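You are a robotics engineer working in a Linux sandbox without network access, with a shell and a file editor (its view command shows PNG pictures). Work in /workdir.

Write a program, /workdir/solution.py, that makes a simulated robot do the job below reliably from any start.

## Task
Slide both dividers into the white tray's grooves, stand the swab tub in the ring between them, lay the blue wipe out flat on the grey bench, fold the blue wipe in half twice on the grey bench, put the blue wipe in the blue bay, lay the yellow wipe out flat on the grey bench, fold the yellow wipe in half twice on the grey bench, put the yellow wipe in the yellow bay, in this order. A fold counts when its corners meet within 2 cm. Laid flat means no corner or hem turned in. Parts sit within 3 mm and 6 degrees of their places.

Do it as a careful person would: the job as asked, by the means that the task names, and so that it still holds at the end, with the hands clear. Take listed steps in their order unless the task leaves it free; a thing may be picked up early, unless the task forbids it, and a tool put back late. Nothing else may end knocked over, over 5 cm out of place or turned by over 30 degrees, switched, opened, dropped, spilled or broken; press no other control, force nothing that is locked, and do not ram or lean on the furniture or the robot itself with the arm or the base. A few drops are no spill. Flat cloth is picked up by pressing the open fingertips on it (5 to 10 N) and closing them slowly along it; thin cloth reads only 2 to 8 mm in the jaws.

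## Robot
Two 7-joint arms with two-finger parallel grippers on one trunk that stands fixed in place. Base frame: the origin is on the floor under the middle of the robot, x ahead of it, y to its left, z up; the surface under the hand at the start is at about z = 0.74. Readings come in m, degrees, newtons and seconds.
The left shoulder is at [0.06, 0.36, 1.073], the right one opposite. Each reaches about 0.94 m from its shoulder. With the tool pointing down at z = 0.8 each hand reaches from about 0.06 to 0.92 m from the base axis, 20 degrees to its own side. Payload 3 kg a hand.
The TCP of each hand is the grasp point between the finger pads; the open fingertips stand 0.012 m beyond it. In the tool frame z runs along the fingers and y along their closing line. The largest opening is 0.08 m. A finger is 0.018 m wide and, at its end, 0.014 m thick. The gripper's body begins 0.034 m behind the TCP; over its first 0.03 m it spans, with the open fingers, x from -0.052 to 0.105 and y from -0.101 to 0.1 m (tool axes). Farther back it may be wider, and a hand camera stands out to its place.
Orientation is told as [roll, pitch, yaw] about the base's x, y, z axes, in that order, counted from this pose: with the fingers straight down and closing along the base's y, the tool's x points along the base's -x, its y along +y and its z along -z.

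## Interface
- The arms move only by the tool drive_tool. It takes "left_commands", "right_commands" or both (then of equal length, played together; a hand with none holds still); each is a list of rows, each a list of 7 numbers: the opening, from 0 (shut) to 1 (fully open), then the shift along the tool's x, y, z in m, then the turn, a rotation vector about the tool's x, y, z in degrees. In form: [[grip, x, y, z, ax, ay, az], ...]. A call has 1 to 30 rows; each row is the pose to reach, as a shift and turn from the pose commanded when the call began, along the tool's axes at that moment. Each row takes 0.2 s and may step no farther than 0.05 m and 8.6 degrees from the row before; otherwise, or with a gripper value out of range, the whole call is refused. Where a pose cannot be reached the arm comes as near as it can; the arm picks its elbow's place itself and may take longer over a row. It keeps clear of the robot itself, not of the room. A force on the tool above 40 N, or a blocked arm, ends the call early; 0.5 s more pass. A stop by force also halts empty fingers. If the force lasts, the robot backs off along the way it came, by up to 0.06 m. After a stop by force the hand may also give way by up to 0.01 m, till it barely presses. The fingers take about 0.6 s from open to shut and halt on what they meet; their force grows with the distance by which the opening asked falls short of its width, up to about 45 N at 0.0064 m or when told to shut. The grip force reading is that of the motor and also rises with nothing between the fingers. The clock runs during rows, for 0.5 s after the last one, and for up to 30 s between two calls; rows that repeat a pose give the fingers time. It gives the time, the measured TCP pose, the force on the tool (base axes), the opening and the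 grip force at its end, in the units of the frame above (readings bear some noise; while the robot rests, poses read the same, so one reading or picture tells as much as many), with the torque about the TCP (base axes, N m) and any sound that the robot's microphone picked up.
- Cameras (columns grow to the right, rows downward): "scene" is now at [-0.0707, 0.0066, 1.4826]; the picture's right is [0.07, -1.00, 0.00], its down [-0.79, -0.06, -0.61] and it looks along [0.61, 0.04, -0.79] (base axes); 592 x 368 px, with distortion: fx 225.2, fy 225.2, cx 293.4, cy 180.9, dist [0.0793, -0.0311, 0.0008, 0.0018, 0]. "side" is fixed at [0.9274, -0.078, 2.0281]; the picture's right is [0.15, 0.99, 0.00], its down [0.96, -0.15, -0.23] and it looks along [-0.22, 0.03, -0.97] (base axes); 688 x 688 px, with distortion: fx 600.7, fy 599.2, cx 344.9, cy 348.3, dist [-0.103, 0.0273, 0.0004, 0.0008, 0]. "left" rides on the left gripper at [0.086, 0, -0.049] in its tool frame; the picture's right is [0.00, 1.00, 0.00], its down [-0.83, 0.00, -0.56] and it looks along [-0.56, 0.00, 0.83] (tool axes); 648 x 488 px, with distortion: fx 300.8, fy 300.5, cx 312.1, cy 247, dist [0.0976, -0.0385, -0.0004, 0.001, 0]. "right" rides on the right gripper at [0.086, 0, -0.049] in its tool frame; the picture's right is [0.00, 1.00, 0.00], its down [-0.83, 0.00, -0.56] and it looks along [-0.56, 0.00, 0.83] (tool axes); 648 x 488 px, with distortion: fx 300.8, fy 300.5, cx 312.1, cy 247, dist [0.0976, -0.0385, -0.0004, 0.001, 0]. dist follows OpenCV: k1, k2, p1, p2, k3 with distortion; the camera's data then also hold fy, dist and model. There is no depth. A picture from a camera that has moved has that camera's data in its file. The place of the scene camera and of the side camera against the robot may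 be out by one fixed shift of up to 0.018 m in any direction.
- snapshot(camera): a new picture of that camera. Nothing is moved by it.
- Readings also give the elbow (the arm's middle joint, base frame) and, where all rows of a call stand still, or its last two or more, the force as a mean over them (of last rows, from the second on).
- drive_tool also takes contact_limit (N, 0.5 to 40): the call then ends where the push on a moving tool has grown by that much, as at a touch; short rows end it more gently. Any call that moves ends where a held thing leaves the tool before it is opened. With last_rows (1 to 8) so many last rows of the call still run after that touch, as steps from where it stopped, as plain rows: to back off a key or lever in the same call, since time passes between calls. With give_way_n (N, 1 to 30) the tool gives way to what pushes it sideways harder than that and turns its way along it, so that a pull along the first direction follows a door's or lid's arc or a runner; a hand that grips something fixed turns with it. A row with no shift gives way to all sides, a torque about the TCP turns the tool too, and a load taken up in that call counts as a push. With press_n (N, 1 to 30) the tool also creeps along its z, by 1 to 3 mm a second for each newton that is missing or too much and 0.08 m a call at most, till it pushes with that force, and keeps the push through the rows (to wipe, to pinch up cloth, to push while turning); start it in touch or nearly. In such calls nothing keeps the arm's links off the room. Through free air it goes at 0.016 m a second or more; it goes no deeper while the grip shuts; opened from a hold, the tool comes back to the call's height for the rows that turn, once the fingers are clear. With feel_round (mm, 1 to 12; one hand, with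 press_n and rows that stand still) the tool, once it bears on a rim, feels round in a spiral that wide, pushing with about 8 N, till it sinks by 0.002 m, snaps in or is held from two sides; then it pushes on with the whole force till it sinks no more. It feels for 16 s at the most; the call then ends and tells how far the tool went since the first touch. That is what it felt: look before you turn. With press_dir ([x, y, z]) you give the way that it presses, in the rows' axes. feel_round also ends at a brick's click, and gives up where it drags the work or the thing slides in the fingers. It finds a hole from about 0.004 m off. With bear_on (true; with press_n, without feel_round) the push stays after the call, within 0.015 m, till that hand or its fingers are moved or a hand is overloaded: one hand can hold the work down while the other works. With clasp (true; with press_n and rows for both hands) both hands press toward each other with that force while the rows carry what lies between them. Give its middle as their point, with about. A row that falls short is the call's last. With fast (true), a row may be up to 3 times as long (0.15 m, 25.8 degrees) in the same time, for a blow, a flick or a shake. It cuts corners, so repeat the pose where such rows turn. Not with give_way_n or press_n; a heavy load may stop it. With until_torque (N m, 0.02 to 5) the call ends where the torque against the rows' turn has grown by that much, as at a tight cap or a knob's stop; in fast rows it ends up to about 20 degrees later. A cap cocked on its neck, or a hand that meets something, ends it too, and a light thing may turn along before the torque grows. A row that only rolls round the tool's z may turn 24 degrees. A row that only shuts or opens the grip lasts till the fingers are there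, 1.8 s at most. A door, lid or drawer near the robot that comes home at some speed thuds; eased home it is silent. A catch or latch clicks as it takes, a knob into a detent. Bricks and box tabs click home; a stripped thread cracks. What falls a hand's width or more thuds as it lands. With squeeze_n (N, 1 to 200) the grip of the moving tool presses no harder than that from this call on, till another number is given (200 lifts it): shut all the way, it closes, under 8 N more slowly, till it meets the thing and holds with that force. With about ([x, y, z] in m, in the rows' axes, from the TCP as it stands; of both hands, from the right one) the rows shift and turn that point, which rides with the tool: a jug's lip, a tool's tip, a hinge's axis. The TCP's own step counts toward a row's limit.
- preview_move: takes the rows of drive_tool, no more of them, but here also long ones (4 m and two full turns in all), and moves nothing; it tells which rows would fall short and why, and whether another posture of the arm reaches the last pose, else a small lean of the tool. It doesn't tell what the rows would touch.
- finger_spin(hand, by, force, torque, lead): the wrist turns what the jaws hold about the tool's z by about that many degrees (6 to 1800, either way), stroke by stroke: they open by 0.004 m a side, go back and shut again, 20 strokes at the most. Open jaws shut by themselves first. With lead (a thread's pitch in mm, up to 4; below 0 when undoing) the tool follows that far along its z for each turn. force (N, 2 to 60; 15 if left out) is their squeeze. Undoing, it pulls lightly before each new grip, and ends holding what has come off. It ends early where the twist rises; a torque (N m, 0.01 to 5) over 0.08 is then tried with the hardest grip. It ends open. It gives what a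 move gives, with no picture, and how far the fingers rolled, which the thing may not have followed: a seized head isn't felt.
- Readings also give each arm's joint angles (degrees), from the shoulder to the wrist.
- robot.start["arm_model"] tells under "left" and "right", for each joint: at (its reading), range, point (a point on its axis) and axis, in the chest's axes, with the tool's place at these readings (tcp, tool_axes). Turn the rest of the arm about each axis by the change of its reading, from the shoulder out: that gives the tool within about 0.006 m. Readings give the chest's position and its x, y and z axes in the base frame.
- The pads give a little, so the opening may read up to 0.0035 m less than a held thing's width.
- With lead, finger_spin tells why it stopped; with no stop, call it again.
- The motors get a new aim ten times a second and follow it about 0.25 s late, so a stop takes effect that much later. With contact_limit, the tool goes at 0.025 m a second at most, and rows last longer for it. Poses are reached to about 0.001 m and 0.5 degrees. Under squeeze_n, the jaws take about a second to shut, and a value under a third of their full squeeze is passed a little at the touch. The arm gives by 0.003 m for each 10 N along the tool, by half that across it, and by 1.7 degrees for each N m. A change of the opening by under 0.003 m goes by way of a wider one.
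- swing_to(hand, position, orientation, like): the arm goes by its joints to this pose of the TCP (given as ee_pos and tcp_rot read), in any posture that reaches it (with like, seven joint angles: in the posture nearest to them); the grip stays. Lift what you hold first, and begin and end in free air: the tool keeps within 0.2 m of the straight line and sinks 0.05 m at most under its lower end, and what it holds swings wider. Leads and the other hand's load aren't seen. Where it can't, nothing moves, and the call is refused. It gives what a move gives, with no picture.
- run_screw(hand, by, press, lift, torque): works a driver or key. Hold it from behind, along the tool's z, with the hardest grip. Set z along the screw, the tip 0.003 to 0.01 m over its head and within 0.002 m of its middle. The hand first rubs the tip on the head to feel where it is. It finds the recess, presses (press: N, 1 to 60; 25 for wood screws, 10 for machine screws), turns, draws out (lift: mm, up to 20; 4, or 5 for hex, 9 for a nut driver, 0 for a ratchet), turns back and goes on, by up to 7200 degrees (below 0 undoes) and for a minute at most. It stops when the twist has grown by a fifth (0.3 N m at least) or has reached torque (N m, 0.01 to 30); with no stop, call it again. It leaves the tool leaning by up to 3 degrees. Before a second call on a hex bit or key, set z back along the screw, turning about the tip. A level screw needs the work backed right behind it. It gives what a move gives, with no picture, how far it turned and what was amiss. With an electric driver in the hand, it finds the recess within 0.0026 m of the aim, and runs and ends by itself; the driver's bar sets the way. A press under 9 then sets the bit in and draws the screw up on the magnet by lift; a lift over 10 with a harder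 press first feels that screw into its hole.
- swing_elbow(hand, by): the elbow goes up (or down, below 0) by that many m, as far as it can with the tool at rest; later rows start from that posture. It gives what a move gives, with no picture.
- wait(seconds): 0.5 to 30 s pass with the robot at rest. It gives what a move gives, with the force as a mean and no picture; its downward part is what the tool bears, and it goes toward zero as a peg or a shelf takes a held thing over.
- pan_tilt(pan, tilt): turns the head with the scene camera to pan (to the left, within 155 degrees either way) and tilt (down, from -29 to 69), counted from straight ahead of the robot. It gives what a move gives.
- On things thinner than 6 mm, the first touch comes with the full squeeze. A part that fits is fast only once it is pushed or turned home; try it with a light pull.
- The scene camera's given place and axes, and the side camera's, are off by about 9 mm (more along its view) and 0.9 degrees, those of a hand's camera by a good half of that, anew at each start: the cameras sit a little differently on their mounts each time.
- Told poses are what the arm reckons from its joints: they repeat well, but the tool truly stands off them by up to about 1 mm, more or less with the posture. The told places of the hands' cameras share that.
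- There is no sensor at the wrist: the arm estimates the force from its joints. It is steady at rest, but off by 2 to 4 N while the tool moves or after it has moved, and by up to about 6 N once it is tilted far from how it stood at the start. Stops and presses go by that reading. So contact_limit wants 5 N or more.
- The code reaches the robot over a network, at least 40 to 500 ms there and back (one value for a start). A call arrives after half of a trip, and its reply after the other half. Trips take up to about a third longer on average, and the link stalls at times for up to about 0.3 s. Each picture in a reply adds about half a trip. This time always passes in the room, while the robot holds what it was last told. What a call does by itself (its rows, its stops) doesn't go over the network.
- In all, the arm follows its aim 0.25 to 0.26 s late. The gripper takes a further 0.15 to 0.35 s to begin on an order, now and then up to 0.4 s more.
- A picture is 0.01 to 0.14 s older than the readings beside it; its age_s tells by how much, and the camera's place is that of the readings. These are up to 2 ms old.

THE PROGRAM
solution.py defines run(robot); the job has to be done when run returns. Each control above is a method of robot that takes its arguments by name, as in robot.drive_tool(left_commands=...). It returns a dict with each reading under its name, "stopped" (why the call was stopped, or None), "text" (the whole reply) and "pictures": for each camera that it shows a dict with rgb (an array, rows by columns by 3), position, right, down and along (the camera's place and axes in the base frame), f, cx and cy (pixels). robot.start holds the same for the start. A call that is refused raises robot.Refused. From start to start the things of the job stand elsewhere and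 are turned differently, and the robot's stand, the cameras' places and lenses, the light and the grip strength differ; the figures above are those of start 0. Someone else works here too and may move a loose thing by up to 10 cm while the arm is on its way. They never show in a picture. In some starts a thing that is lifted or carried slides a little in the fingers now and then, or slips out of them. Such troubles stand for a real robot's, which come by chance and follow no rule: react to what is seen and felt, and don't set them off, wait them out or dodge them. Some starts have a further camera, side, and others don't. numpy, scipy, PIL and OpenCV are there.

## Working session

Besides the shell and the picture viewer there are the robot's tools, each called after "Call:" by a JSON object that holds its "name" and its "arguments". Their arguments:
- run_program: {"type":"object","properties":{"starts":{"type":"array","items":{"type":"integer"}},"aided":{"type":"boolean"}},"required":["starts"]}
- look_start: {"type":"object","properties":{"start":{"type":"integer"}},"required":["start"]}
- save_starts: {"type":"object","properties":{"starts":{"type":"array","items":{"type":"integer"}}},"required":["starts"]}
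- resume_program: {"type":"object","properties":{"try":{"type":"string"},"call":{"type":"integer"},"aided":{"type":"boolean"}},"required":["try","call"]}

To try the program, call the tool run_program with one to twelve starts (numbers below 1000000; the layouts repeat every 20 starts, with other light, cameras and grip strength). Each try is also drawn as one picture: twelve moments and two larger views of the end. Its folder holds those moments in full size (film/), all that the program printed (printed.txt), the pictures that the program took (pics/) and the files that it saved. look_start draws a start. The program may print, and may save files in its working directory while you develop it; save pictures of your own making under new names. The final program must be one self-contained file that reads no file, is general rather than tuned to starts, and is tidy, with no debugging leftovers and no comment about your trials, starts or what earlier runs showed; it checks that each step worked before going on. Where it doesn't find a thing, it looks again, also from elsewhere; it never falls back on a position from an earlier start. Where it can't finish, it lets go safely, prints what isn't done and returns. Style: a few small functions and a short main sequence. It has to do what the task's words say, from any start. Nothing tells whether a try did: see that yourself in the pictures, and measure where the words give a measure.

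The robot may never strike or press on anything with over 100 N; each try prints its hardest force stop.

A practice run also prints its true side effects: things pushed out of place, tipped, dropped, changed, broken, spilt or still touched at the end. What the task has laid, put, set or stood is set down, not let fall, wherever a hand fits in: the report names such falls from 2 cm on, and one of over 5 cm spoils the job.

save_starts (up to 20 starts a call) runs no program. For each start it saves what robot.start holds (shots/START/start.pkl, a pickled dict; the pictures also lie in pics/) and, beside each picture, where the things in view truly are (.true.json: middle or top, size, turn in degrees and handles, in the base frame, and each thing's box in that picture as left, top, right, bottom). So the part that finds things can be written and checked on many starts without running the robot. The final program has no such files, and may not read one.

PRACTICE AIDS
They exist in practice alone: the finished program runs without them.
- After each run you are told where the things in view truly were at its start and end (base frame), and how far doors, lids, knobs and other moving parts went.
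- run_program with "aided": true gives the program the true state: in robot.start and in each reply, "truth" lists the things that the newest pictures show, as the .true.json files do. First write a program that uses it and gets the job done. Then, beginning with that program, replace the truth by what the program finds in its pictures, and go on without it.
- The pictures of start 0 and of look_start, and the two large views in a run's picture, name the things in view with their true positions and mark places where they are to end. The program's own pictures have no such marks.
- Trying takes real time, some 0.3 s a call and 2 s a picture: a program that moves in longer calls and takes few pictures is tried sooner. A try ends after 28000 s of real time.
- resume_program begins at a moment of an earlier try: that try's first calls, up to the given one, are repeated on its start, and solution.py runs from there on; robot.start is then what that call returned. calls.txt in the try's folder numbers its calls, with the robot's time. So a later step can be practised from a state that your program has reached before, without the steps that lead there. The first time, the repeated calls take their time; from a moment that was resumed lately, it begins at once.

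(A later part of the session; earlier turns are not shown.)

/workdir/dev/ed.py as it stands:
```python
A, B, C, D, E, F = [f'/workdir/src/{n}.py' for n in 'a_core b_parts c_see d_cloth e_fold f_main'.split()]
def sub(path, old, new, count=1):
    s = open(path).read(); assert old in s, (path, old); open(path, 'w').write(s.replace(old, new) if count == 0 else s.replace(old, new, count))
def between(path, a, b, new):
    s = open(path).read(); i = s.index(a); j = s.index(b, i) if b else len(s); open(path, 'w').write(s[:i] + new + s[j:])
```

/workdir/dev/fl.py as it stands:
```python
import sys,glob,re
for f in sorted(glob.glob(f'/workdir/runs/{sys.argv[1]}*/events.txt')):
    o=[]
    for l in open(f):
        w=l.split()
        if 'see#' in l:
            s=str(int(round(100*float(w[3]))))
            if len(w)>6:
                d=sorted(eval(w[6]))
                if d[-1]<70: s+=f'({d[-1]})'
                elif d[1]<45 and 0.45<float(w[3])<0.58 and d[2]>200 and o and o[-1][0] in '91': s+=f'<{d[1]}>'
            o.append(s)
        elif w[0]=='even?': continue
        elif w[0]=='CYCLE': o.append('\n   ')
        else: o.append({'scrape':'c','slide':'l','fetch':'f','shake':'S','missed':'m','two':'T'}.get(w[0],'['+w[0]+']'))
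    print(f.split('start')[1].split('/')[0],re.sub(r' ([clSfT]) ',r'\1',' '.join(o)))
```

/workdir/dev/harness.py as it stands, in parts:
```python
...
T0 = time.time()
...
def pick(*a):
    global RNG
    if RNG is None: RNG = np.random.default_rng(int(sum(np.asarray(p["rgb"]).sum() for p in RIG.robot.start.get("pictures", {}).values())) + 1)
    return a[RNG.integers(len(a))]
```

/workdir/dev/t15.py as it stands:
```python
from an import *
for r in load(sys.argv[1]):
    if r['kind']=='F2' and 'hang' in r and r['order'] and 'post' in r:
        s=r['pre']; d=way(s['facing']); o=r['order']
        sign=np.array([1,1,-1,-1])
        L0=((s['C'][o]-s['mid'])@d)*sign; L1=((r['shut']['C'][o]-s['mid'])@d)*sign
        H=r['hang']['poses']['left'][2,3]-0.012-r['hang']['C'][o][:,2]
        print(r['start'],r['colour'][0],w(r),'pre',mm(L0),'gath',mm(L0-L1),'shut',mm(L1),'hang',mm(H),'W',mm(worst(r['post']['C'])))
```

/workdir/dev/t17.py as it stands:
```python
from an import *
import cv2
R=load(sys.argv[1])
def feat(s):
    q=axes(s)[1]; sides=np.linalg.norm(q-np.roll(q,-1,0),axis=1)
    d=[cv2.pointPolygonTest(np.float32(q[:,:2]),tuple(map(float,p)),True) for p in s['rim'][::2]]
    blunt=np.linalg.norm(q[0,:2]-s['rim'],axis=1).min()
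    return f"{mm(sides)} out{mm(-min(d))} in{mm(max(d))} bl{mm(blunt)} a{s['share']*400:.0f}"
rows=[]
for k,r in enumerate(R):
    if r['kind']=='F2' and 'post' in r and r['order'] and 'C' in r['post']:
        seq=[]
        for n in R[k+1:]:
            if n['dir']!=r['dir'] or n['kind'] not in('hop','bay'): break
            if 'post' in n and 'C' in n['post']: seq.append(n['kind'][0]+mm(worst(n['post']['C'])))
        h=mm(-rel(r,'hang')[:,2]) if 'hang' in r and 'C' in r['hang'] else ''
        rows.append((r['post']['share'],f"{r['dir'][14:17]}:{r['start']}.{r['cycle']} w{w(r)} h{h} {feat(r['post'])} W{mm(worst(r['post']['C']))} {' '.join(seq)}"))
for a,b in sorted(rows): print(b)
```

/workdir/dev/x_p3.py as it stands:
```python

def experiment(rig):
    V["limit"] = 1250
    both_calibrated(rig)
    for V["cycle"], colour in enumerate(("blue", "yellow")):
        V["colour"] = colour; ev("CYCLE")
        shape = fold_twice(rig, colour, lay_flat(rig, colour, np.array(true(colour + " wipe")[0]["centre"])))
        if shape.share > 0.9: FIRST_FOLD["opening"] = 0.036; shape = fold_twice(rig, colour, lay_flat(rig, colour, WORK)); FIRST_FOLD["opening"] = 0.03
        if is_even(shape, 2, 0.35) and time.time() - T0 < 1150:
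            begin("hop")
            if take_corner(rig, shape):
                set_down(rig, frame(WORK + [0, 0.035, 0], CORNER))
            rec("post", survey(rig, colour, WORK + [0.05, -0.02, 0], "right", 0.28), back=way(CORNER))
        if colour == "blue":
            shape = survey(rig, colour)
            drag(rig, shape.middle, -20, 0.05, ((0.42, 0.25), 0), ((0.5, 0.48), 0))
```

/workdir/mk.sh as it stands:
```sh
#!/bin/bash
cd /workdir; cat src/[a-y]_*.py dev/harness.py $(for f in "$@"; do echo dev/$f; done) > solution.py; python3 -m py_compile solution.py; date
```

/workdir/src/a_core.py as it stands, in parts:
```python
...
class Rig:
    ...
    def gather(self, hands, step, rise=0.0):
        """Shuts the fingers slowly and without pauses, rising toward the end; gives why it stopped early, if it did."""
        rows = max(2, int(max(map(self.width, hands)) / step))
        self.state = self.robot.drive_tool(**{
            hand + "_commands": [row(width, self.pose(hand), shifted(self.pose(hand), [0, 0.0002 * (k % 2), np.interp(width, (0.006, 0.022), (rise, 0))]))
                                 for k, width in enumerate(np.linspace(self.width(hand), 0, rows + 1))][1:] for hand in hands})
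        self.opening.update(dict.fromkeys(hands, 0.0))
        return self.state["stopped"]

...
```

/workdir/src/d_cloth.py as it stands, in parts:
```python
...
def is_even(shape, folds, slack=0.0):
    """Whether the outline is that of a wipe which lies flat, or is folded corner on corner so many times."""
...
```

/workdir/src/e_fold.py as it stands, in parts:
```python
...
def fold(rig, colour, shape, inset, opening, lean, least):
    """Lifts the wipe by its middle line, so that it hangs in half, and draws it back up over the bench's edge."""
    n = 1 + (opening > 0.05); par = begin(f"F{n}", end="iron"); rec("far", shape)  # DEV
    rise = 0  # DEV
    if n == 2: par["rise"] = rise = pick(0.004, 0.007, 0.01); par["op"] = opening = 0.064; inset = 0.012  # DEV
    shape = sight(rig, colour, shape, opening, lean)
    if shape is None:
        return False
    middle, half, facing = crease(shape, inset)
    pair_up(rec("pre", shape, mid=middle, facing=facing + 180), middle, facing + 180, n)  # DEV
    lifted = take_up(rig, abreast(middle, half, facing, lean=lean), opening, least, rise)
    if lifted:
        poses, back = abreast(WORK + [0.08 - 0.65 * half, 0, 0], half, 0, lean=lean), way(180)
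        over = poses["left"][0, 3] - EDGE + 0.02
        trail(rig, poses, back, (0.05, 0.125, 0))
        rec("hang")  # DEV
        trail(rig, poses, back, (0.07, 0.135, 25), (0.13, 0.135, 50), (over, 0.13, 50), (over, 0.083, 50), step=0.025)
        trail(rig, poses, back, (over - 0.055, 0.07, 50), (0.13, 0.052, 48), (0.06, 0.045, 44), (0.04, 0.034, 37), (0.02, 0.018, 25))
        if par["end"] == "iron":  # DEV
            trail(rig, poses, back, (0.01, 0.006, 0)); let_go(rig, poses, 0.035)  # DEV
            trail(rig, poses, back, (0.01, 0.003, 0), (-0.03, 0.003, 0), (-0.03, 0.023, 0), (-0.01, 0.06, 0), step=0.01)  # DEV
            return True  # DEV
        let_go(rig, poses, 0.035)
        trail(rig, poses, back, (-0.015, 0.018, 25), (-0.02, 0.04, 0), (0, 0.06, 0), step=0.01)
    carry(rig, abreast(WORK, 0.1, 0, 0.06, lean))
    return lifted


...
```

```bash
cd /workdir/dev; python3 fl.py 053 | tr -d '\n' | sed 's/ \(1[0-9][0-9] \)/\n\1/g'; echo; python3 an.py 053 F2; python3 t15.py 053 | cut -c1-14,35-60; python3 t17.py 053 | awk '{print $1,$2,$5,$6,$7,$8,$9,$10}'
```

```text
175     34f40c61c98l92c98 51<8>l51 27(29) 26(18) 26(18)     47f46f78c79T55T80c98l98176     33f61c87c99c100l96c99 51<7>l51 27(29) 26(18) 27(18)     38f79c89c100 51<5>l51 27(27)177     33f42c51c97c99 51<8>l50 27(18) 26(14) 26(14)     35f88c99 50<7>l50 26(10) 25(13)178     31f45c82c96c97 51<5>l51 27(30) 26(16) 26(16)     42f81c85c99l99 50<9>l50 26(19)181     33f50c57c88c97l92c98 51<6>l50 28(27) 26(18) 26(18)     38f78c89c100 50<5>l51 26(20)182     37f45c50T60c85c87c99 51<6>l50 28(25) 26(12) 26(12)     46f83c100 51<9>l51 26(12)183     32f68c94c99l94c99 51<8>l51 27(20) 27(17) 27(17)     44f85c92c100 51<5>l51 28(25) 27(22)184     35f52c58c61T64c84c97 50<10>l50 27(23) 26(15) 26(15)     41f79c94c99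 50<5>l50 26(17)186     36f38c75c99 m 98 98 98 51<3>l51 27(21) 27(18) 27(18)     38f80c86c100 51<6>l51 26(14) 26(11)188     35f64c95c99l98c99 51<5>l51 28(30) 27(22) 27(22)     41f82c91c100 51<7>l51 26(11)192     35f41c74c98l97 51<6>l51 26(17) 26(13) 26(13)     38f77c98 49<6>l49 26(28) 25(13)193     33f64c94c97l94c99 50<8>l50 29(35) 25(53) 25(53)     41f80c95c99 50<5>l50 26(6)
== F2
176.1 end=iron rise=4 op=64 w3.8,3.4 pre [[-1,-2],[-4,-1]] hang[-5,-4,15] -> d[1,1,17] e[12,8,-9] z[6,2,0] W27 top24 [138,122,123,129]
177.0 end=iron rise=4 op=64 w3.6,3.6 pre [[-2,-7],[-12,-7]] hang[3,5,16] -> d[10,9,16] e[1,-2,-8] z[5,1,2] W18 top16 [125,124,124,131]
178.1 end=iron rise=4 op=64 w3.6,4.2 pre [[2,-4],[-7,-5]] hang[3,4,15] -> d[15,13,16] e[-3,-5,-7] z[11,2,0] W19 top15 [126,125,122,125]
181.0 end=iron rise=4 op=64 w4.7,3.6 pre [[0,8],[10,7]] hang[1,17,0] -> d[12,24,1] e[-8,-12,-3] z[8,0,2] W27 top16 [130,124,121,137]
181.1 end=iron rise=4 op=64 w4.3,4.0 pre [[2,-6],[-3,-2]] hang[6,5,11] -> d[18,13,12] e[-6,-7,-3] z[6,3,0] W20 top24 [127,124,121,124]
182.0 end=iron rise=4 op=64 w4.0,4.0 pre [[2,-6],[-6,-2]] hang[4,14,18] -> d[11,19,16] e[2,-14,-9] z[5,8,-1] W25 top22 [129,124,123,137]
183.0 end=iron rise=4 op=64 w10.3,3.4 pre [[-4,1],[8,-1]] hang[-2,12,-1] -> d[7,17,-1] e[-5,-7,2] z[8,1,2] W20 top19 [129,119,123,136]
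183.1 end=iron rise=4 op=64 w6.5,3.8 pre [[1,-6],[-3,-4]] hang[4,2,15] -> d[9,6,20] e[3,0,-15] z[5,2,0] W25 top16 [130,122,124,138]
184.1 end=iron rise=4 op=64 w4.5,3.6 pre [[1,-5],[-3,-2]] hang[-2,-1,2] -> d[16,14,11] e[5,2,-4] z[4,1,0] W17 top24 [131,122,123,126]
192.0 end=iron rise=4 op=64 w4.1,3.7 pre [[0,-4],[-9,-4]] hang[2,3,14] -> d[16,12,15] e[-1,-2,-5] z[5,2,1] W17 top15 [124,124,123,126]
193.0 end=iron rise=4 op=64 w3.5,3.7 pre [[-3,3],[8,1]] hang[2,29,6] -> d[12,35,7] e[7,-5,-5] z[6,0,0] W35 top19 [133,132,122,148]
193.1 end=iron rise=4 op=64 w4.8,4.2 pre [[-1,-5],[-4,-1]] hang[-1,0,3] -> d[5,5,5] e[1,-3,-1] z[4,2,1] W6 top14 [125,124,124,126]
175.0 end=iron rise=7 op=64 w3.6,3.2 pre [[-3,1],[8,1]] hang[4,23,2] -> d[12,26,4] e[-7,-13,-4] z[6,0,1] W29 top19 [129,125,118,138]
178.0 end=iron rise=7 op=64 w6.6,3.9 pre [[2,4],[7,4]] hang[-1,16,0] -> d[23,25,3] e[-14,-16,-1] z[7,0,2] W30 top16 [135,123,119,130]
182.1 end=iron rise=7 op=64 w4.7,3.8 pre [[2,-7],[-6,-4]] hang[3,4,12] -> d[6,4,9] e[2,-2,-2] z[10,3,0] W12 top14 [127,124,122,127]
176.0 end=iron rise=10 op=64 w4.0,4.4 pre [[-2,3],[9,3]] hang[1,20,0] -> d[9,26,1] e[-6,-13,-2] z[8,0,3] W29 top19 [129,120,124,135]
177.1 end=iron rise=10 op=64 w4.6,3.6 pre [[1,-3],[-5,-4]] hang[-2,1,4] -> d[5,5,6] e[-1,-4,-3] z[9,3,0] W10 top14 [125,124,124,126]
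184.0 end=iron rise=10 op=64 w3.6,3.4 pre [[0,-3],[5,5]] hang[-2,12,11] -> d[13,21,14] e[-5,-8,-5] z[2,2,-2] W23 top15 [123,125,124,129]
186.0 end=iron rise=10 op=64 w4.3,3.1 pre [[1,-1],[-2,-2]] hang[2,10,16] -> d[11,19,19] e[-2,-9,-7] z[5,3,1] W21 top23 [125,124,122,135]
186.1 end=iron rise=10 op=64 w3.4,3.7 pre [[0,-4],[-4,-4]] hang[4,4,9] -> d[10,1,9] e[2,3,0] z[9,3,0] W14 top22 [128,125,122,124]
188.0 end=iron rise=10 op=64 w4.0,4.0 pre [[-3,1],[6,1]] hang[1,13,1] -> d[16,25,2] e[-11,-16,-4] z[4,0,2] W30 top17 [134,123,121,136]
188.1 end=iron rise=10 op=64 w4.9,4.3 pre [[-2,-7],[-5,-3]] hang[-3,2,4] -> d[4,6,6] e[1,-2,0] z[10,3,1] W11 top15 [124,124,124,127]
192.1 end=iron rise=10 op=64 w4.0,3.7 pre [[2,-4],[-3,0]] hang[10,10,13] -> d[25,21,25] e[-11,-14,-11] z[5,2,0] W28 top29 [127,121,124,129]
175 b 3.6,3.2 ] gath [21,18,26,27] shut 
176 b 4.0,4.4 ] gath [23,21,25,28] shut 
176 y 3.8,3.4 ] gath [25,25,18,23] shut 
177 b 3.6,3.6 ] gath [24,22,22,26] shut 
177 y 4.6,3.6 ] gath [24,23,25,26] shut 
178 b 6.6,3.9 ] gath [22,21,23,24] shut 
178 y 3.6,4.2 ] gath [26,24,26,26] shut 
181 b 4.7,3.6 ] gath [22,20,24,26] shut 
181 y 4.3,4.0 ] gath [27,27,26,25] shut 
182 b 4.0,4.0 ] gath [22,20,19,24] shut 
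182 y 4.7,3.8 ] gath [23,22,25,26] shut 
183 b 10.3,3.44] gath [20,17,20,23] shut
183 y 6.5,3.8 ] gath [27,26,19,22] shut 
184 b 3.6,3.4 ] gath [30,24,21,23] shut 
184 y 4.5,3.6 ] gath [25,24,24,24] shut 
186 b 4.3,3.1 ] gath [24,24,20,24] shut 
186 y 3.4,3.7 ] gath [25,25,28,27] shut 
188 b 4.0,4.0 ] gath [24,22,23,26] shut 
188 y 4.9,4.3 ] gath [26,26,25,25] shut 
192 b 4.1,3.7 ] gath [24,24,24,32] shut 
192 y 4.0,3.7 ] gath [24,24,17,25] shut 
193 b 3.5,3.7 ] gath [25,15,21,25] shut 
193 y 4.8,4.2 ] gath [26,25,24,25] shut 
053:181.1 w4.3,4.0 out2 in2 bl3 a104 W20 
053:192.0 w4.1,3.7 out1 in2 bl1 a105 W17 h13
053:178.1 w3.6,4.2 out1 in2 bl2 a105 W19 
053:193.1 w4.8,4.2 out1 in2 bl2 a105 W6 
053:192.1 w4.0,3.7 out3 in5 bl2 a105 W28 h13
053:186.1 w3.4,3.7 out1 in3 bl3 a105 W14 h11
053:188.1 w4.9,4.3 out1 in2 bl3 a105 W11 
053:182.1 w4.7,3.8 out2 in2 bl3 a105 W12 
053:177.1 w4.6,3.6 out1 in1 bl2 a105 W10 h13
053:184.1 w4.5,3.6 out1 in6 bl1 a106 W17 
053:184.0 w3.6,3.4 out3 in2 bl3 a106 W23 h15
053:177.0 w3.6,3.6 out1 in4 bl6 a107 W18 h14
053:183.0 w10.3,3.4 out2 in5 bl7 a107 W20 h17
053:178.0 w6.6,3.9 out3 in9 bl12 a108 W30 h16
053:176.0 w4.0,4.4 out2 in11 bl12 a108 W29 h18
053:186.0 w4.3,3.1 out3 in4 bl6 a108 W21 h18
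053:176.1 w3.8,3.4 out5 in11 bl10 a108 W27 
053:175.0 w3.6,3.2 out1 in8 bl9 a108 W29 h18
053:181.0 w4.7,3.6 out1 in8 bl11 a110 W27 h18
053:183.1 w6.5,3.8 out2 in12 bl14 a110 W25 h22
053:182.0 w4.0,4.0 out2 in9 bl12 a110 W25 h12
053:188.0 w4.0,4.0 out2 in9 bl14 a110 W30 h22
053:193.0 w3.5,3.7 out2 in11 bl13 a117 W35 h53
```

```bash
cd /workdir/dev; PYTHONPATH=. python3 - <<'E'
from ed import *
sub(A,'(0.006, 0.022)','(0.012, 0.028)')
sub(E,'par["rise"] = rise = pick(0.004, 0.007, 0.01); par["op"] = opening = 0.064; inset = 0.012','par["rise"] = rise = pick(0.005, 0.008); par["op"] = opening = pick(0.071, 0.077); inset = 0.012; par["end"] = "tilt"')
sub('x_p3.py','1250','1400')
sub('x_p3.py','if is_even(shape, 2, 0.35) and time.time() - T0 < 1150:','if colour == "yellow" and is_even(shape, 2, 0.35) and time.time() - T0 < 1000:')
E
cd ..; ./mk.sh x_p3.py; grep -h "see#\|scrape\|fetch\|slide" runs/053_start178/events.txt | cut -c1-28 | tr '\n' ';'; nproc; uptime
```

```text
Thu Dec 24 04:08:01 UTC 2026
  see#10 t32 share 0.31 true;fetch;  see#11 t47 share 0.45 true;scrape 329;  see#13 t68 share 0.82 true;scrape 202;  see#14 t83 share 0.96 true;scrape 268;  see#15 t101 share 0.97 tru;  see#20 t136 share 0.51 tru;slide -83 0.04;  see#21 t148 share 0.51 tru;  see#26 t195 share 0.27 tru;  see#29 t238 share 0.26 tru;  see#30 t244 share 0.26 tru;  see#32 t260 share 0.42 tru;fetch;  see#33 t273 share 0.81 tru;scrape 263;  see#34 t290 share 0.85 tru;scrape 181;  see#36 t306 share 0.99 tru;slide 6 0.04;  see#37 t316 share 0.99 tru;  see#42 t356 share 0.50 tru;slide -82 0.03;  see#43 t368 share 0.50 tru;  see#48 t415 share 0.26 tru;2
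 04:08:01 up 14:06,  0 users,  load average: 0.00, 0.04, 0.07
```

Call:
{"name": "run_program", "arguments": {"starts": [179,176,177,178,181,182,183,184,186,188,192,193], "aided": true}}

```text
start 179: the program ran to its end; ended at 446 s after 226 calls; force stops 1, the hardest at 40 N; side effects: none; picture: runs/054_start179/film.png
truly, at the start (base frame, m): red divider middle [0.856, -0.302, 0.774], turned -94.0 degrees; red divider middle [0.9, -0.304, 0.774], turned -94.0 degrees; swab tub middle [0.778, -0.076, 0.785], turned 59.0 degrees; blue wipe middle [0.726, 0.387, 0.759], its own corners [[0.653, 0.433, 0.741], [0.658, 0.363, 0.742], [0.727, 0.284, 0.741], [0.804, 0.454, 0.745]], 32% lying open; grey bench top [0.62, 0.052, 0.74], turned -90.0 degrees; blue bay top [0.64, -0.187, 0.744], turned 180.0 degrees; yellow wipe middle [0.739, 0.124, 0.756], its own corners [[0.76, 0.081, 0.742], [0.793, 0.202, 0.741], [0.725, 0.229, 0.741], [0.666, 0.033, 0.743]], 37% lying open; yellow bay top [0.64, -0.409, 0.744], turned 180.0 degrees; white tray middle [0.64, -0.298, 0.762], turned 180.0 degrees; black slotted rest middle [0.878, -0.303, 0.75], turned -94.0 degrees
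truly, at the end (base frame, m): red divider middle [0.856, -0.302, 0.774], turned -94.0 degrees; red divider middle [0.9, -0.304, 0.774], turned -94.0 degrees; swab tub middle [0.778, -0.076, 0.785], turned 59.0 degrees; blue wipe middle [0.505, 0.481, 0.745], its own corners [[0.456, 0.541, 0.748], [0.455, 0.537, 0.744], [0.44, 0.544, 0.741], [0.461, 0.552, 0.741]], 28% lying open; grey bench top [0.62, 0.052, 0.74], turned -90.0 degrees; blue bay top [0.64, -0.187, 0.744], turned 180.0 degrees; yellow wipe middle [0.455, -0.013, 0.744], its own corners [[0.398, 0.043, 0.753], [0.393, 0.041, 0.747], [0.39, 0.043, 0.745], [0.402, 0.052, 0.741]], 27% lying open; yellow bay top [0.64, -0.409, 0.744], turned 180.0 degrees; white tray middle [0.64, -0.298, 0.762], turned 180.0 degrees
real 833 elbows [0.4871, -0.3699]

start 176: the program ran to its end; ended at 404 s after 211 calls; force stops 0; side effects: none; picture: runs/054_start176/film.png
truly, at the start (base frame, m): red divider middle [0.796, -0.301, 0.774], turned -90.0 degrees; red divider middle [0.84, -0.301, 0.774], turned -90.0 degrees; swab tub middle [0.855, -0.048, 0.785], turned -7.0 degrees; blue wipe middle [0.686, 0.396, 0.759], its own corners [[0.643, 0.464, 0.741], [0.614, 0.391, 0.741], [0.625, 0.317, 0.741], [0.797, 0.415, 0.744]], 33% lying open; grey bench top [0.62, 0.052, 0.74], turned -90.0 degrees; blue bay top [0.64, -0.187, 0.744], turned 180.0 degrees; yellow wipe middle [0.732, 0.106, 0.754], its own corners [[0.76, 0.086, 0.741], [0.786, 0.18, 0.743], [0.654, 0.189, 0.741], [0.687, -0.017, 0.743]], 40% lying open; yellow bay top [0.64, -0.409, 0.744], turned 180.0 degrees; white tray middle [0.64, -0.298, 0.762], turned 180.0 degrees; black slotted rest middle [0.818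, -0.301, 0.75], turned -90.0 degrees
truly, at the end (base frame, m): red divider middle [0.796, -0.301, 0.774], turned -90.0 degrees; red divider middle [0.84, -0.301, 0.774], turned -90.0 degrees; swab tub middle [0.855, -0.048, 0.785], turned -7.0 degrees; blue wipe middle [0.503, 0.478, 0.744], its own corners [[0.437, 0.531, 0.743], [0.452, 0.536, 0.741], [0.451, 0.54, 0.747], [0.444, 0.534, 0.744]], 27% lying open; grey bench top [0.62, 0.052, 0.74], turned -90.0 degrees; blue bay top [0.64, -0.187, 0.744], turned 180.0 degrees; yellow wipe middle [0.447, -0.014, 0.745], its own corners [[0.401, 0.055, 0.747], [0.4, 0.051, 0.745], [0.385, 0.043, 0.743], [0.397, 0.049, 0.741]], 26% lying open; yellow bay top [0.64, -0.409, 0.744], turned 180.0 degrees; white tray middle [0.64, -0.298, 0.762], turned 180.0 degrees
real 682 elbows [0.4919, -0.3591]

start 177: the program ran to its end; ended at 482 s after 232 calls; force stops 0; side effects: none; picture: runs/054_start177/film.png
truly, at the start (base frame, m): red divider middle [0.856, -0.325, 0.774], turned -53.0 degrees; red divider middle [0.891, -0.299, 0.774], turned -53.0 degrees; swab tub middle [0.793, -0.125, 0.785], turned 86.0 degrees; blue wipe middle [0.652, 0.39, 0.758], its own corners [[0.584, 0.457, 0.741], [0.569, 0.367, 0.741], [0.661, 0.302, 0.743], [0.733, 0.456, 0.745]], 33% lying open; grey bench top [0.62, 0.052, 0.74], turned -90.0 degrees; blue bay top [0.64, -0.187, 0.744], turned 180.0 degrees; yellow wipe middle [0.72, 0.12, 0.757], its own corners [[0.754, 0.069, 0.743], [0.795, 0.185, 0.758], [0.707, 0.203, 0.741], [0.666, 0.018, 0.744]], 37% lying open; yellow bay top [0.64, -0.409, 0.744], turned 180.0 degrees; white tray middle [0.64, -0.298, 0.762], turned 180.0 degrees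; black slotted rest middle [0.873, -0.312, 0.75], turned -53.0 degrees
truly, at the end (base frame, m): red divider middle [0.856, -0.325, 0.774], turned -53.0 degrees; red divider middle [0.891, -0.299, 0.774], turned -53.0 degrees; swab tub middle [0.793, -0.125, 0.785], turned 86.0 degrees; blue wipe middle [0.501, 0.48, 0.745], its own corners [[0.437, 0.54, 0.743], [0.451, 0.543, 0.743], [0.453, 0.544, 0.741], [0.448, 0.539, 0.749]], 27% lying open; grey bench top [0.62, 0.052, 0.74], turned -90.0 degrees; blue bay top [0.64, -0.187, 0.744], turned 180.0 degrees; yellow wipe middle [0.453, -0.012, 0.745], its own corners [[0.402, 0.048, 0.75], [0.388, 0.038, 0.745], [0.388, 0.039, 0.743], [0.39, 0.042, 0.741]], 26% lying open; yellow bay top [0.64, -0.409, 0.744], turned 180.0 degrees; white tray middle [0.64, -0.298, 0.762], turned 180.0 degrees
real 825 elbows [0.491, -0.3621]

start 178: the program ran to its end; ended at 404 s after 210 calls; force stops 0; side effects: none; picture: runs/054_start178/film.png
truly, at the start (base frame, m): red divider middle [0.795, -0.219, 0.774], turned -106.0 degrees; red divider middle [0.838, -0.232, 0.774], turned -106.0 degrees; swab tub middle [0.768, -0.033, 0.785], turned 166.0 degrees; blue wipe middle [0.593, 0.392, 0.759], its own corners [[0.52, 0.401, 0.741], [0.545, 0.333, 0.741], [0.597, 0.306, 0.741], [0.656, 0.477, 0.746]], 32% lying open; grey bench top [0.62, 0.052, 0.74], turned -90.0 degrees; blue bay top [0.64, -0.187, 0.744], turned 180.0 degrees; yellow wipe middle [0.724, 0.104, 0.756], its own corners [[0.761, 0.054, 0.742], [0.811, 0.145, 0.77], [0.66, 0.213, 0.741], [0.656, 0.001, 0.744]], 41% lying open; yellow bay top [0.64, -0.409, 0.744], turned 180.0 degrees; white tray middle [0.64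, -0.298, 0.762], turned 180.0 degrees; black slotted rest middle [0.816, -0.225, 0.75], turned -106.0 degrees
truly, at the end (base frame, m): red divider middle [0.795, -0.219, 0.774], turned -106.0 degrees; red divider middle [0.838, -0.232, 0.774], turned -106.0 degrees; swab tub middle [0.768, -0.033, 0.785], turned 166.0 degrees; blue wipe middle [0.501, 0.481, 0.743], its own corners [[0.419, 0.367, 0.743], [0.42, 0.38, 0.741], [0.483, 0.618, 0.741], [0.467, 0.609, 0.747]], 51% lying open; grey bench top [0.62, 0.052, 0.74], turned -90.0 degrees; blue bay top [0.64, -0.187, 0.744], turned 180.0 degrees; yellow wipe middle [0.445, -0.015, 0.745], its own corners [[0.382, 0.039, 0.751], [0.377, 0.035, 0.745], [0.377, 0.031, 0.744], [0.381, 0.036, 0.741]], 26% lying open; yellow bay top [0.64, -0.409, 0.744], turned 180.0 degrees; white tray middle [0.64, -0.298, 0.762], turned 180.0 degrees
real 661 elbows [0.455, -0.373]

start 181: the program ran to its end; ended at 463 s after 218 calls; force stops 0; side effects: none; picture: runs/054_start181/film.png
truly, at the start (base frame, m): red divider middle [0.843, -0.231, 0.774], turned -113.0 degrees; red divider middle [0.883, -0.248, 0.774], turned -113.0 degrees; swab tub middle [0.779, -0.055, 0.785], turned -73.0 degrees; blue wipe middle [0.677, 0.401, 0.758], its own corners [[0.597, 0.415, 0.741], [0.633, 0.354, 0.741], [0.696, 0.306, 0.741], [0.733, 0.494, 0.746]], 33% lying open; grey bench top [0.62, 0.052, 0.74], turned -90.0 degrees; blue bay top [0.64, -0.187, 0.744], turned 180.0 degrees; yellow wipe middle [0.753, 0.086, 0.755], its own corners [[0.783, 0.037, 0.743], [0.818, 0.166, 0.741], [0.717, 0.175, 0.741], [0.715, -0.03, 0.746]], 39% lying open; yellow bay top [0.64, -0.409, 0.744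], turned 180.0 degrees; white tray middle [0.64, -0.298, 0.762], turned 180.0 degrees; black slotted rest middle [0.863, -0.239, 0.75], turned -113.0 degrees
truly, at the end (base frame, m): red divider middle [0.843, -0.231, 0.774], turned -113.0 degrees; red divider middle [0.883, -0.248, 0.774], turned -113.0 degrees; swab tub middle [0.779, -0.055, 0.785], turned -73.0 degrees; blue wipe middle [0.501, 0.48, 0.745], its own corners [[0.429, 0.525, 0.743], [0.446, 0.54, 0.744], [0.444, 0.541, 0.741], [0.443, 0.531, 0.749]], 27% lying open; grey bench top [0.62, 0.052, 0.74], turned -90.0 degrees; blue bay top [0.64, -0.187, 0.744], turned 180.0 degrees; yellow wipe middle [0.445, -0.011, 0.744], its own corners [[0.396, 0.052, 0.751], [0.391, 0.049, 0.748], [0.38, 0.043, 0.741], [0.387, 0.048, 0.741]], 27% lying open; yellow bay top [0.64, -0.409, 0.744], turned 180.0 degrees; white tray middle [0.64, -0.298, 0.762], turned 180.0 degrees
real 753 elbows [0.494, -0.3609]

start 182: the program ran to its end; ended at 417 s after 221 calls; force stops 0; side effects: none; picture: runs/054_start182/film.png
truly, at the start (base frame, m): red divider middle [0.787, -0.265, 0.774], turned -75.0 degrees; red divider middle [0.83, -0.254, 0.774], turned -75.0 degrees; swab tub middle [0.857, -0.039, 0.785], turned -138.0 degrees; blue wipe middle [0.616, 0.391, 0.757], its own corners [[0.575, 0.424, 0.741], [0.547, 0.365, 0.759], [0.615, 0.264, 0.741], [0.724, 0.431, 0.746]], 37% lying open; grey bench top [0.62, 0.052, 0.74], turned -90.0 degrees; blue bay top [0.64, -0.187, 0.744], turned 180.0 degrees; yellow wipe middle [0.771, 0.077, 0.754], its own corners [[0.806, 0.043, 0.742], [0.837, 0.151, 0.751], [0.709, 0.172, 0.741], [0.714, -0.045, 0.744]], 46%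 lying open; yellow bay top [0.64, -0.409, 0.744], turned 180.0 degrees; white tray middle [0.64, -0.298, 0.762], turned 180.0 degrees; black slotted rest middle [0.809, -0.259, 0.75], turned -75.0 degrees
truly, at the end (base frame, m): red divider middle [0.787, -0.265, 0.774], turned -75.0 degrees; red divider middle [0.83, -0.254, 0.774], turned -75.0 degrees; swab tub middle [0.857, -0.039, 0.785], turned -138.0 degrees; blue wipe middle [0.499, 0.483, 0.744], its own corners [[0.432, 0.536, 0.742], [0.434, 0.529, 0.75], [0.444, 0.543, 0.746], [0.444, 0.541, 0.741]], 27% lying open; grey bench top [0.62, 0.052, 0.74], turned -90.0 degrees; blue bay top [0.64, -0.187, 0.744], turned 180.0 degrees; yellow wipe middle [0.458, -0.005, 0.744], its own corners [[0.398, 0.047, 0.752], [0.39, 0.043, 0.747], [0.388, 0.043, 0.745], [0.394, 0.047, 0.741]], 27% lying open; yellow bay top [0.64, -0.409, 0.744], turned 180.0 degrees; white tray middle [0.64, -0.298, 0.762], turned 180.0 degrees
real 760 elbows [0.4862, -0.3701]

start 183: the program ran to its end; ended at 585 s after 295 calls; force stops 0; side effects: none; picture: runs/054_start183/film.png
truly, at the start (base frame, m): red divider middle [0.795, -0.312, 0.774], turned -96.0 degrees; red divider middle [0.838, -0.316, 0.774], turned -96.0 degrees; swab tub middle [0.788, -0.166, 0.785], turned 70.0 degrees; blue wipe middle [0.693, 0.393, 0.76], its own corners [[0.632, 0.452, 0.741], [0.615, 0.366, 0.741], [0.679, 0.309, 0.741], [0.775, 0.453, 0.745]], 32% lying open; grey bench top [0.62, 0.052, 0.74], turned -90.0 degrees; blue bay top [0.64, -0.187, 0.744], turned 180.0 degrees; yellow wipe middle [0.723, 0.1, 0.756], its own corners [[0.755, 0.063, 0.741], [0.803, 0.145, 0.779], [0.685,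 0.211, 0.741], [0.63, 0.009, 0.743]], 42% lying open; yellow bay top [0.64, -0.409, 0.744], turned 180.0 degrees; white tray middle [0.64, -0.298, 0.762], turned 180.0 degrees; black slotted rest middle [0.816, -0.314, 0.75], turned -96.0 degrees
truly, at the end (base frame, m): red divider middle [0.795, -0.312, 0.774], turned -96.0 degrees; red divider middle [0.838, -0.316, 0.774], turned -96.0 degrees; swab tub middle [0.788, -0.166, 0.785], turned 70.0 degrees; blue wipe middle [0.503, 0.481, 0.745], its own corners [[0.426, 0.537, 0.741], [0.455, 0.535, 0.742], [0.455, 0.538, 0.741], [0.444, 0.541, 0.748]], 29% lying open; grey bench top [0.62, 0.052, 0.74], turned -90.0 degrees; blue bay top [0.64, -0.187, 0.744], turned 180.0 degrees; yellow wipe middle [0.453, -0.011, 0.745], its own corners [[0.398, 0.037, 0.756], [0.394, 0.052, 0.741], [0.383, 0.042, 0.745], [0.395, 0.039, 0.751]], 27% lying open; yellow bay top [0.64, -0.409, 0.744], turned 180.0 degrees; white tray middle [0.64, -0.298, 0.762], turned 180.0 degrees
real 1004 elbows [0.492, -0.363]

start 184: the program ran to its end; ended at 497 s after 240 calls; force stops 0; side effects: none; picture: runs/054_start184/film.png
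truly, at the start (base frame, m): red divider middle [0.839, -0.273, 0.774], turned -86.0 degrees; red divider middle [0.883, -0.27, 0.774], turned -86.0 degrees; swab tub middle [0.773, -0.015, 0.785], turned -66.0 degrees; blue wipe middle [0.641, 0.398, 0.76], its own corners [[0.567, 0.417, 0.742], [0.586, 0.33, 0.741], [0.659, 0.294, 0.741], [0.713, 0.483, 0.745]], 36% lying open; grey bench top [0.62, 0.052, 0.74], turned -90.0 degrees; blue bay top [0.64, -0.187, 0.744], turned 180.0 degrees; yellow wipe middle [0.701, 0.117, 0.753], its own corners [[0.721, 0.088, 0.747], [0.755, 0.193, 0.742], [0.653, 0.213, 0.741], [0.648, -0.001, 0.743]], 42% lying open; yellow bay top [0.64, -0.409, 0.744], turned 180.0 degrees; white tray middle [0.64, -0.298, 0.762], turned 180.0 degrees; black slotted rest middle [0.861, -0.272, 0.75], turned -86.0 degrees
truly, at the end (base frame, m): red divider middle [0.839, -0.273, 0.774], turned -86.0 degrees; red divider middle [0.883, -0.27, 0.774], turned -86.0 degrees; swab tub middle [0.773, -0.015, 0.785], turned -66.0 degrees; blue wipe middle [0.501, 0.481, 0.744], its own corners [[0.437, 0.53, 0.743], [0.44, 0.529, 0.741], [0.437, 0.537, 0.745], [0.436, 0.535, 0.744]], 27% lying open; grey bench top [0.62, 0.052, 0.74], turned -90.0 degrees; blue bay top [0.64, -0.187, 0.744], turned 180.0 degrees; yellow wipe middle [0.457, -0.011, 0.746], its own corners [[0.396, 0.042, 0.752], [0.395, 0.041, 0.744], [0.394, 0.04, 0.743], [0.395, 0.046, 0.741]], 25% lying open; yellow bay top [0.64, -0.409, 0.744], turned 180.0 degrees; white tray middle [0.64, -0.298, 0.762], turned 180.0 degrees
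real 851 elbows [0.4939, -0.3631]

start 186: the program ran to its end; ended at 371 s after 202 calls; force stops 0; side effects: none; picture: runs/054_start186/film.png
truly, at the start (base frame, m): red divider middle [0.793, -0.316, 0.774], turned -111.0 degrees; red divider middle [0.834, -0.332, 0.774], turned -111.0 degrees; swab tub middle [0.868, -0.104, 0.785], turned -23.0 degrees; blue wipe middle [0.686, 0.41, 0.756], its own corners [[0.635, 0.464, 0.741], [0.609, 0.399, 0.741], [0.679, 0.289, 0.742], [0.781, 0.454, 0.745]], 35% lying open; grey bench top [0.62, 0.052, 0.74], turned -90.0 degrees; blue bay top [0.64, -0.187, 0.744], turned 180.0 degrees; yellow wipe middle [0.79, 0.094, 0.756], its own corners [[0.83, 0.068, 0.741], [0.836, 0.187, 0.741], [0.764, 0.176, 0.745], [0.741, -0.019, 0.745]], 37% lying open; yellow bay top [0.64, -0.409, 0.744], turned 180.0 degrees; white tray middle [0.64, -0.298, 0.762], turned 180.0 degrees; black slotted rest middle [0.813, -0.324, 0.75], turned -111.0 degrees
truly, at the end (base frame, m): red divider middle [0.793, -0.316, 0.774], turned -111.0 degrees; red divider middle [0.834, -0.332, 0.774], turned -111.0 degrees; swab tub middle [0.868, -0.104, 0.785], turned -23.0 degrees; blue wipe middle [0.502, 0.481, 0.745], its own corners [[0.436, 0.536, 0.742], [0.449, 0.542, 0.741], [0.448, 0.536, 0.747], [0.437, 0.533, 0.744]], 26% lying open; grey bench top [0.62, 0.052, 0.74], turned -90.0 degrees; blue bay top [0.64, -0.187, 0.744], turned 180.0 degrees; yellow wipe middle [0.448, -0.018, 0.746], its own corners [[0.396, 0.038, 0.755], [0.394, 0.035, 0.746], [0.392, 0.04, 0.744], [0.394, 0.041, 0.741]], 25% lying open; yellow bay top [0.64, -0.409, 0.744], turned 180.0 degrees; white tray middle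 [0.64, -0.298, 0.762], turned 180.0 degrees
real 668 elbows [0.4929, -0.3598]

start 188: the program ran to its end; ended at 474 s after 217 calls; force stops 1, the hardest at 40 N; side effects: none; picture: runs/054_start188/film.png
truly, at the start (base frame, m): red divider middle [0.791, -0.253, 0.774], turned -87.0 degrees; red divider middle [0.835, -0.251, 0.774], turned -87.0 degrees; swab tub middle [0.765, 0.014, 0.785], turned -134.0 degrees; blue wipe middle [0.636, 0.381, 0.758], its own corners [[0.57, 0.433, 0.741], [0.545, 0.347, 0.741], [0.638, 0.279, 0.741], [0.719, 0.454, 0.745]], 35% lying open; grey bench top [0.62, 0.052, 0.74], turned -90.0 degrees; blue bay top [0.64, -0.187, 0.744], turned 180.0 degrees; yellow wipe middle [0.729, 0.118, 0.755], its own corners [[0.767, 0.065, 0.741], [0.823, 0.164, 0.753], [0.689, 0.229, 0.741], [0.659, 0.021, 0.742]], 41% lying open; yellow bay top [0.64, -0.409, 0.744], turned 180.0 degrees; white tray middle [0.64, -0.298, 0.762], turned 180.0 degrees; black slotted rest middle [0.813, -0.252, 0.75], turned -87.0 degrees
truly, at the end (base frame, m): red divider middle [0.791, -0.253, 0.774], turned -87.0 degrees; red divider middle [0.835, -0.251, 0.774], turned -87.0 degrees; swab tub middle [0.765, 0.014, 0.785], turned -134.0 degrees; blue wipe middle [0.502, 0.48, 0.744], its own corners [[0.429, 0.532, 0.741], [0.451, 0.539, 0.743], [0.452, 0.541, 0.741], [0.445, 0.54, 0.748]], 26% lying open; grey bench top [0.62, 0.052, 0.74], turned -90.0 degrees; blue bay top [0.64, -0.187, 0.744], turned 180.0 degrees; yellow wipe middle [0.455, -0.014, 0.744], its own corners [[0.399, 0.045, 0.751], [0.392, 0.04, 0.748], [0.391, 0.038, 0.747], [0.393, 0.041, 0.741]], 26% lying open; yellow bay top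 [0.64, -0.409, 0.744], turned 180.0 degrees; white tray middle [0.64, -0.298, 0.762], turned 180.0 degrees
real 831 elbows [0.4922, -0.361]

start 192: the program ran to its end; ended at 417 s after 223 calls; force stops 0; side effects: none; picture: runs/054_start192/film.png
truly, at the start (base frame, m): red divider middle [0.8, -0.335, 0.774], turned -89.0 degrees; red divider middle [0.844, -0.335, 0.774], turned -89.0 degrees; swab tub middle [0.89, -0.102, 0.785], turned 155.0 degrees; blue wipe middle [0.629, 0.415, 0.758], its own corners [[0.563, 0.418, 0.741], [0.585, 0.337, 0.741], [0.665, 0.319, 0.741], [0.689, 0.509, 0.746]], 36% lying open; grey bench top [0.62, 0.052, 0.74], turned -90.0 degrees; blue bay top [0.64, -0.187, 0.744], turned 180.0 degrees; yellow wipe middle [0.722, 0.075, 0.755], its own corners [[0.782, 0.024, 0.744], [0.783, 0.16, 0.756], [0.674, 0.155, 0.741], [0.692, -0.044, 0.745]], 39% lying open; yellow bay top [0.64, -0.409, 0.744], turned 180.0 degrees; white tray middle [0.64, -0.298, 0.762], turned 180.0 degrees; black slotted rest middle [0.822, -0.335, 0.75], turned -89.0 degrees
truly, at the end (base frame, m): red divider middle [0.8, -0.335, 0.774], turned -89.0 degrees; red divider middle [0.844, -0.335, 0.774], turned -89.0 degrees; swab tub middle [0.89, -0.102, 0.785], turned 155.0 degrees; blue wipe middle [0.501, 0.481, 0.744], its own corners [[0.446, 0.55, 0.741], [0.443, 0.527, 0.744], [0.448, 0.535, 0.741], [0.451, 0.55, 0.746]], 28% lying open; grey bench top [0.62, 0.052, 0.74], turned -90.0 degrees; blue bay top [0.64, -0.187, 0.744], turned 180.0 degrees; yellow wipe middle [0.463, -0.001, 0.743], its own corners [[0.416, 0.051, 0.752], [0.406, 0.048, 0.745], [0.382, 0.04, 0.743], [0.39, 0.054, 0.741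]], 29% lying open; yellow bay top [0.64, -0.409, 0.744], turned 180.0 degrees; white tray middle [0.64, -0.298, 0.762], turned 180.0 degrees
real 758 elbows [0.4949, -0.3631]

start 193: the program ran to its end; ended at 495 s after 210 calls; force stops 0; side effects: none; picture: runs/054_start193/film.png
truly, at the start (base frame, m): red divider middle [0.806, -0.373, 0.774], turned -117.0 degrees; red divider middle [0.845, -0.394, 0.774], turned -117.0 degrees; swab tub middle [0.716, -0.089, 0.785], turned -150.0 degrees; blue wipe middle [0.717, 0.312, 0.758], its own corners [[0.645, 0.371, 0.744], [0.645, 0.277, 0.741], [0.7, 0.226, 0.743], [0.807, 0.375, 0.746]], 34% lying open; grey bench top [0.62, 0.002, 0.74], turned -90.0 degrees; blue bay top [0.64, -0.237, 0.744], turned 180.0 degrees; yellow wipe middle [0.721, 0.026, 0.756], its own corners [[0.733, -0.03, 0.741], [0.812, 0.035, 0.773], [0.68, 0.143, 0.741], [0.634, -0.059, 0.742]], 40% lying open; yellow bay top [0.64, -0.459, 0.744], turned 180.0 degrees; white tray middle [0.64, -0.348, 0.762], turned 180.0 degrees
truly, at the end (base frame, m): red divider middle [0.806, -0.373, 0.774], turned -117.0 degrees; red divider middle [0.845, -0.394, 0.774], turned -117.0 degrees; swab tub middle [0.716, -0.089, 0.785], turned -150.0 degrees; blue wipe middle [0.499, 0.483, 0.744], its own corners [[0.435, 0.54, 0.742], [0.452, 0.546, 0.741], [0.441, 0.542, 0.747], [0.44, 0.538, 0.744]], 27% lying open; grey bench top [0.62, 0.002, 0.74], turned -90.0 degrees; blue bay top [0.64, -0.237, 0.744], turned 180.0 degrees; yellow wipe middle [0.453, -0.003, 0.744], its own corners [[0.404, 0.057, 0.754], [0.394, 0.054, 0.744], [0.395, 0.058, 0.744], [0.403, 0.063, 0.741]], 27% lying open; yellow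 bay top [0.64, -0.459, 0.744], turned 180.0 degrees; white tray middle [0.64, -0.348, 0.762], turned 180.0 degrees
real 804 elbows [0.4731, -0.377]
```

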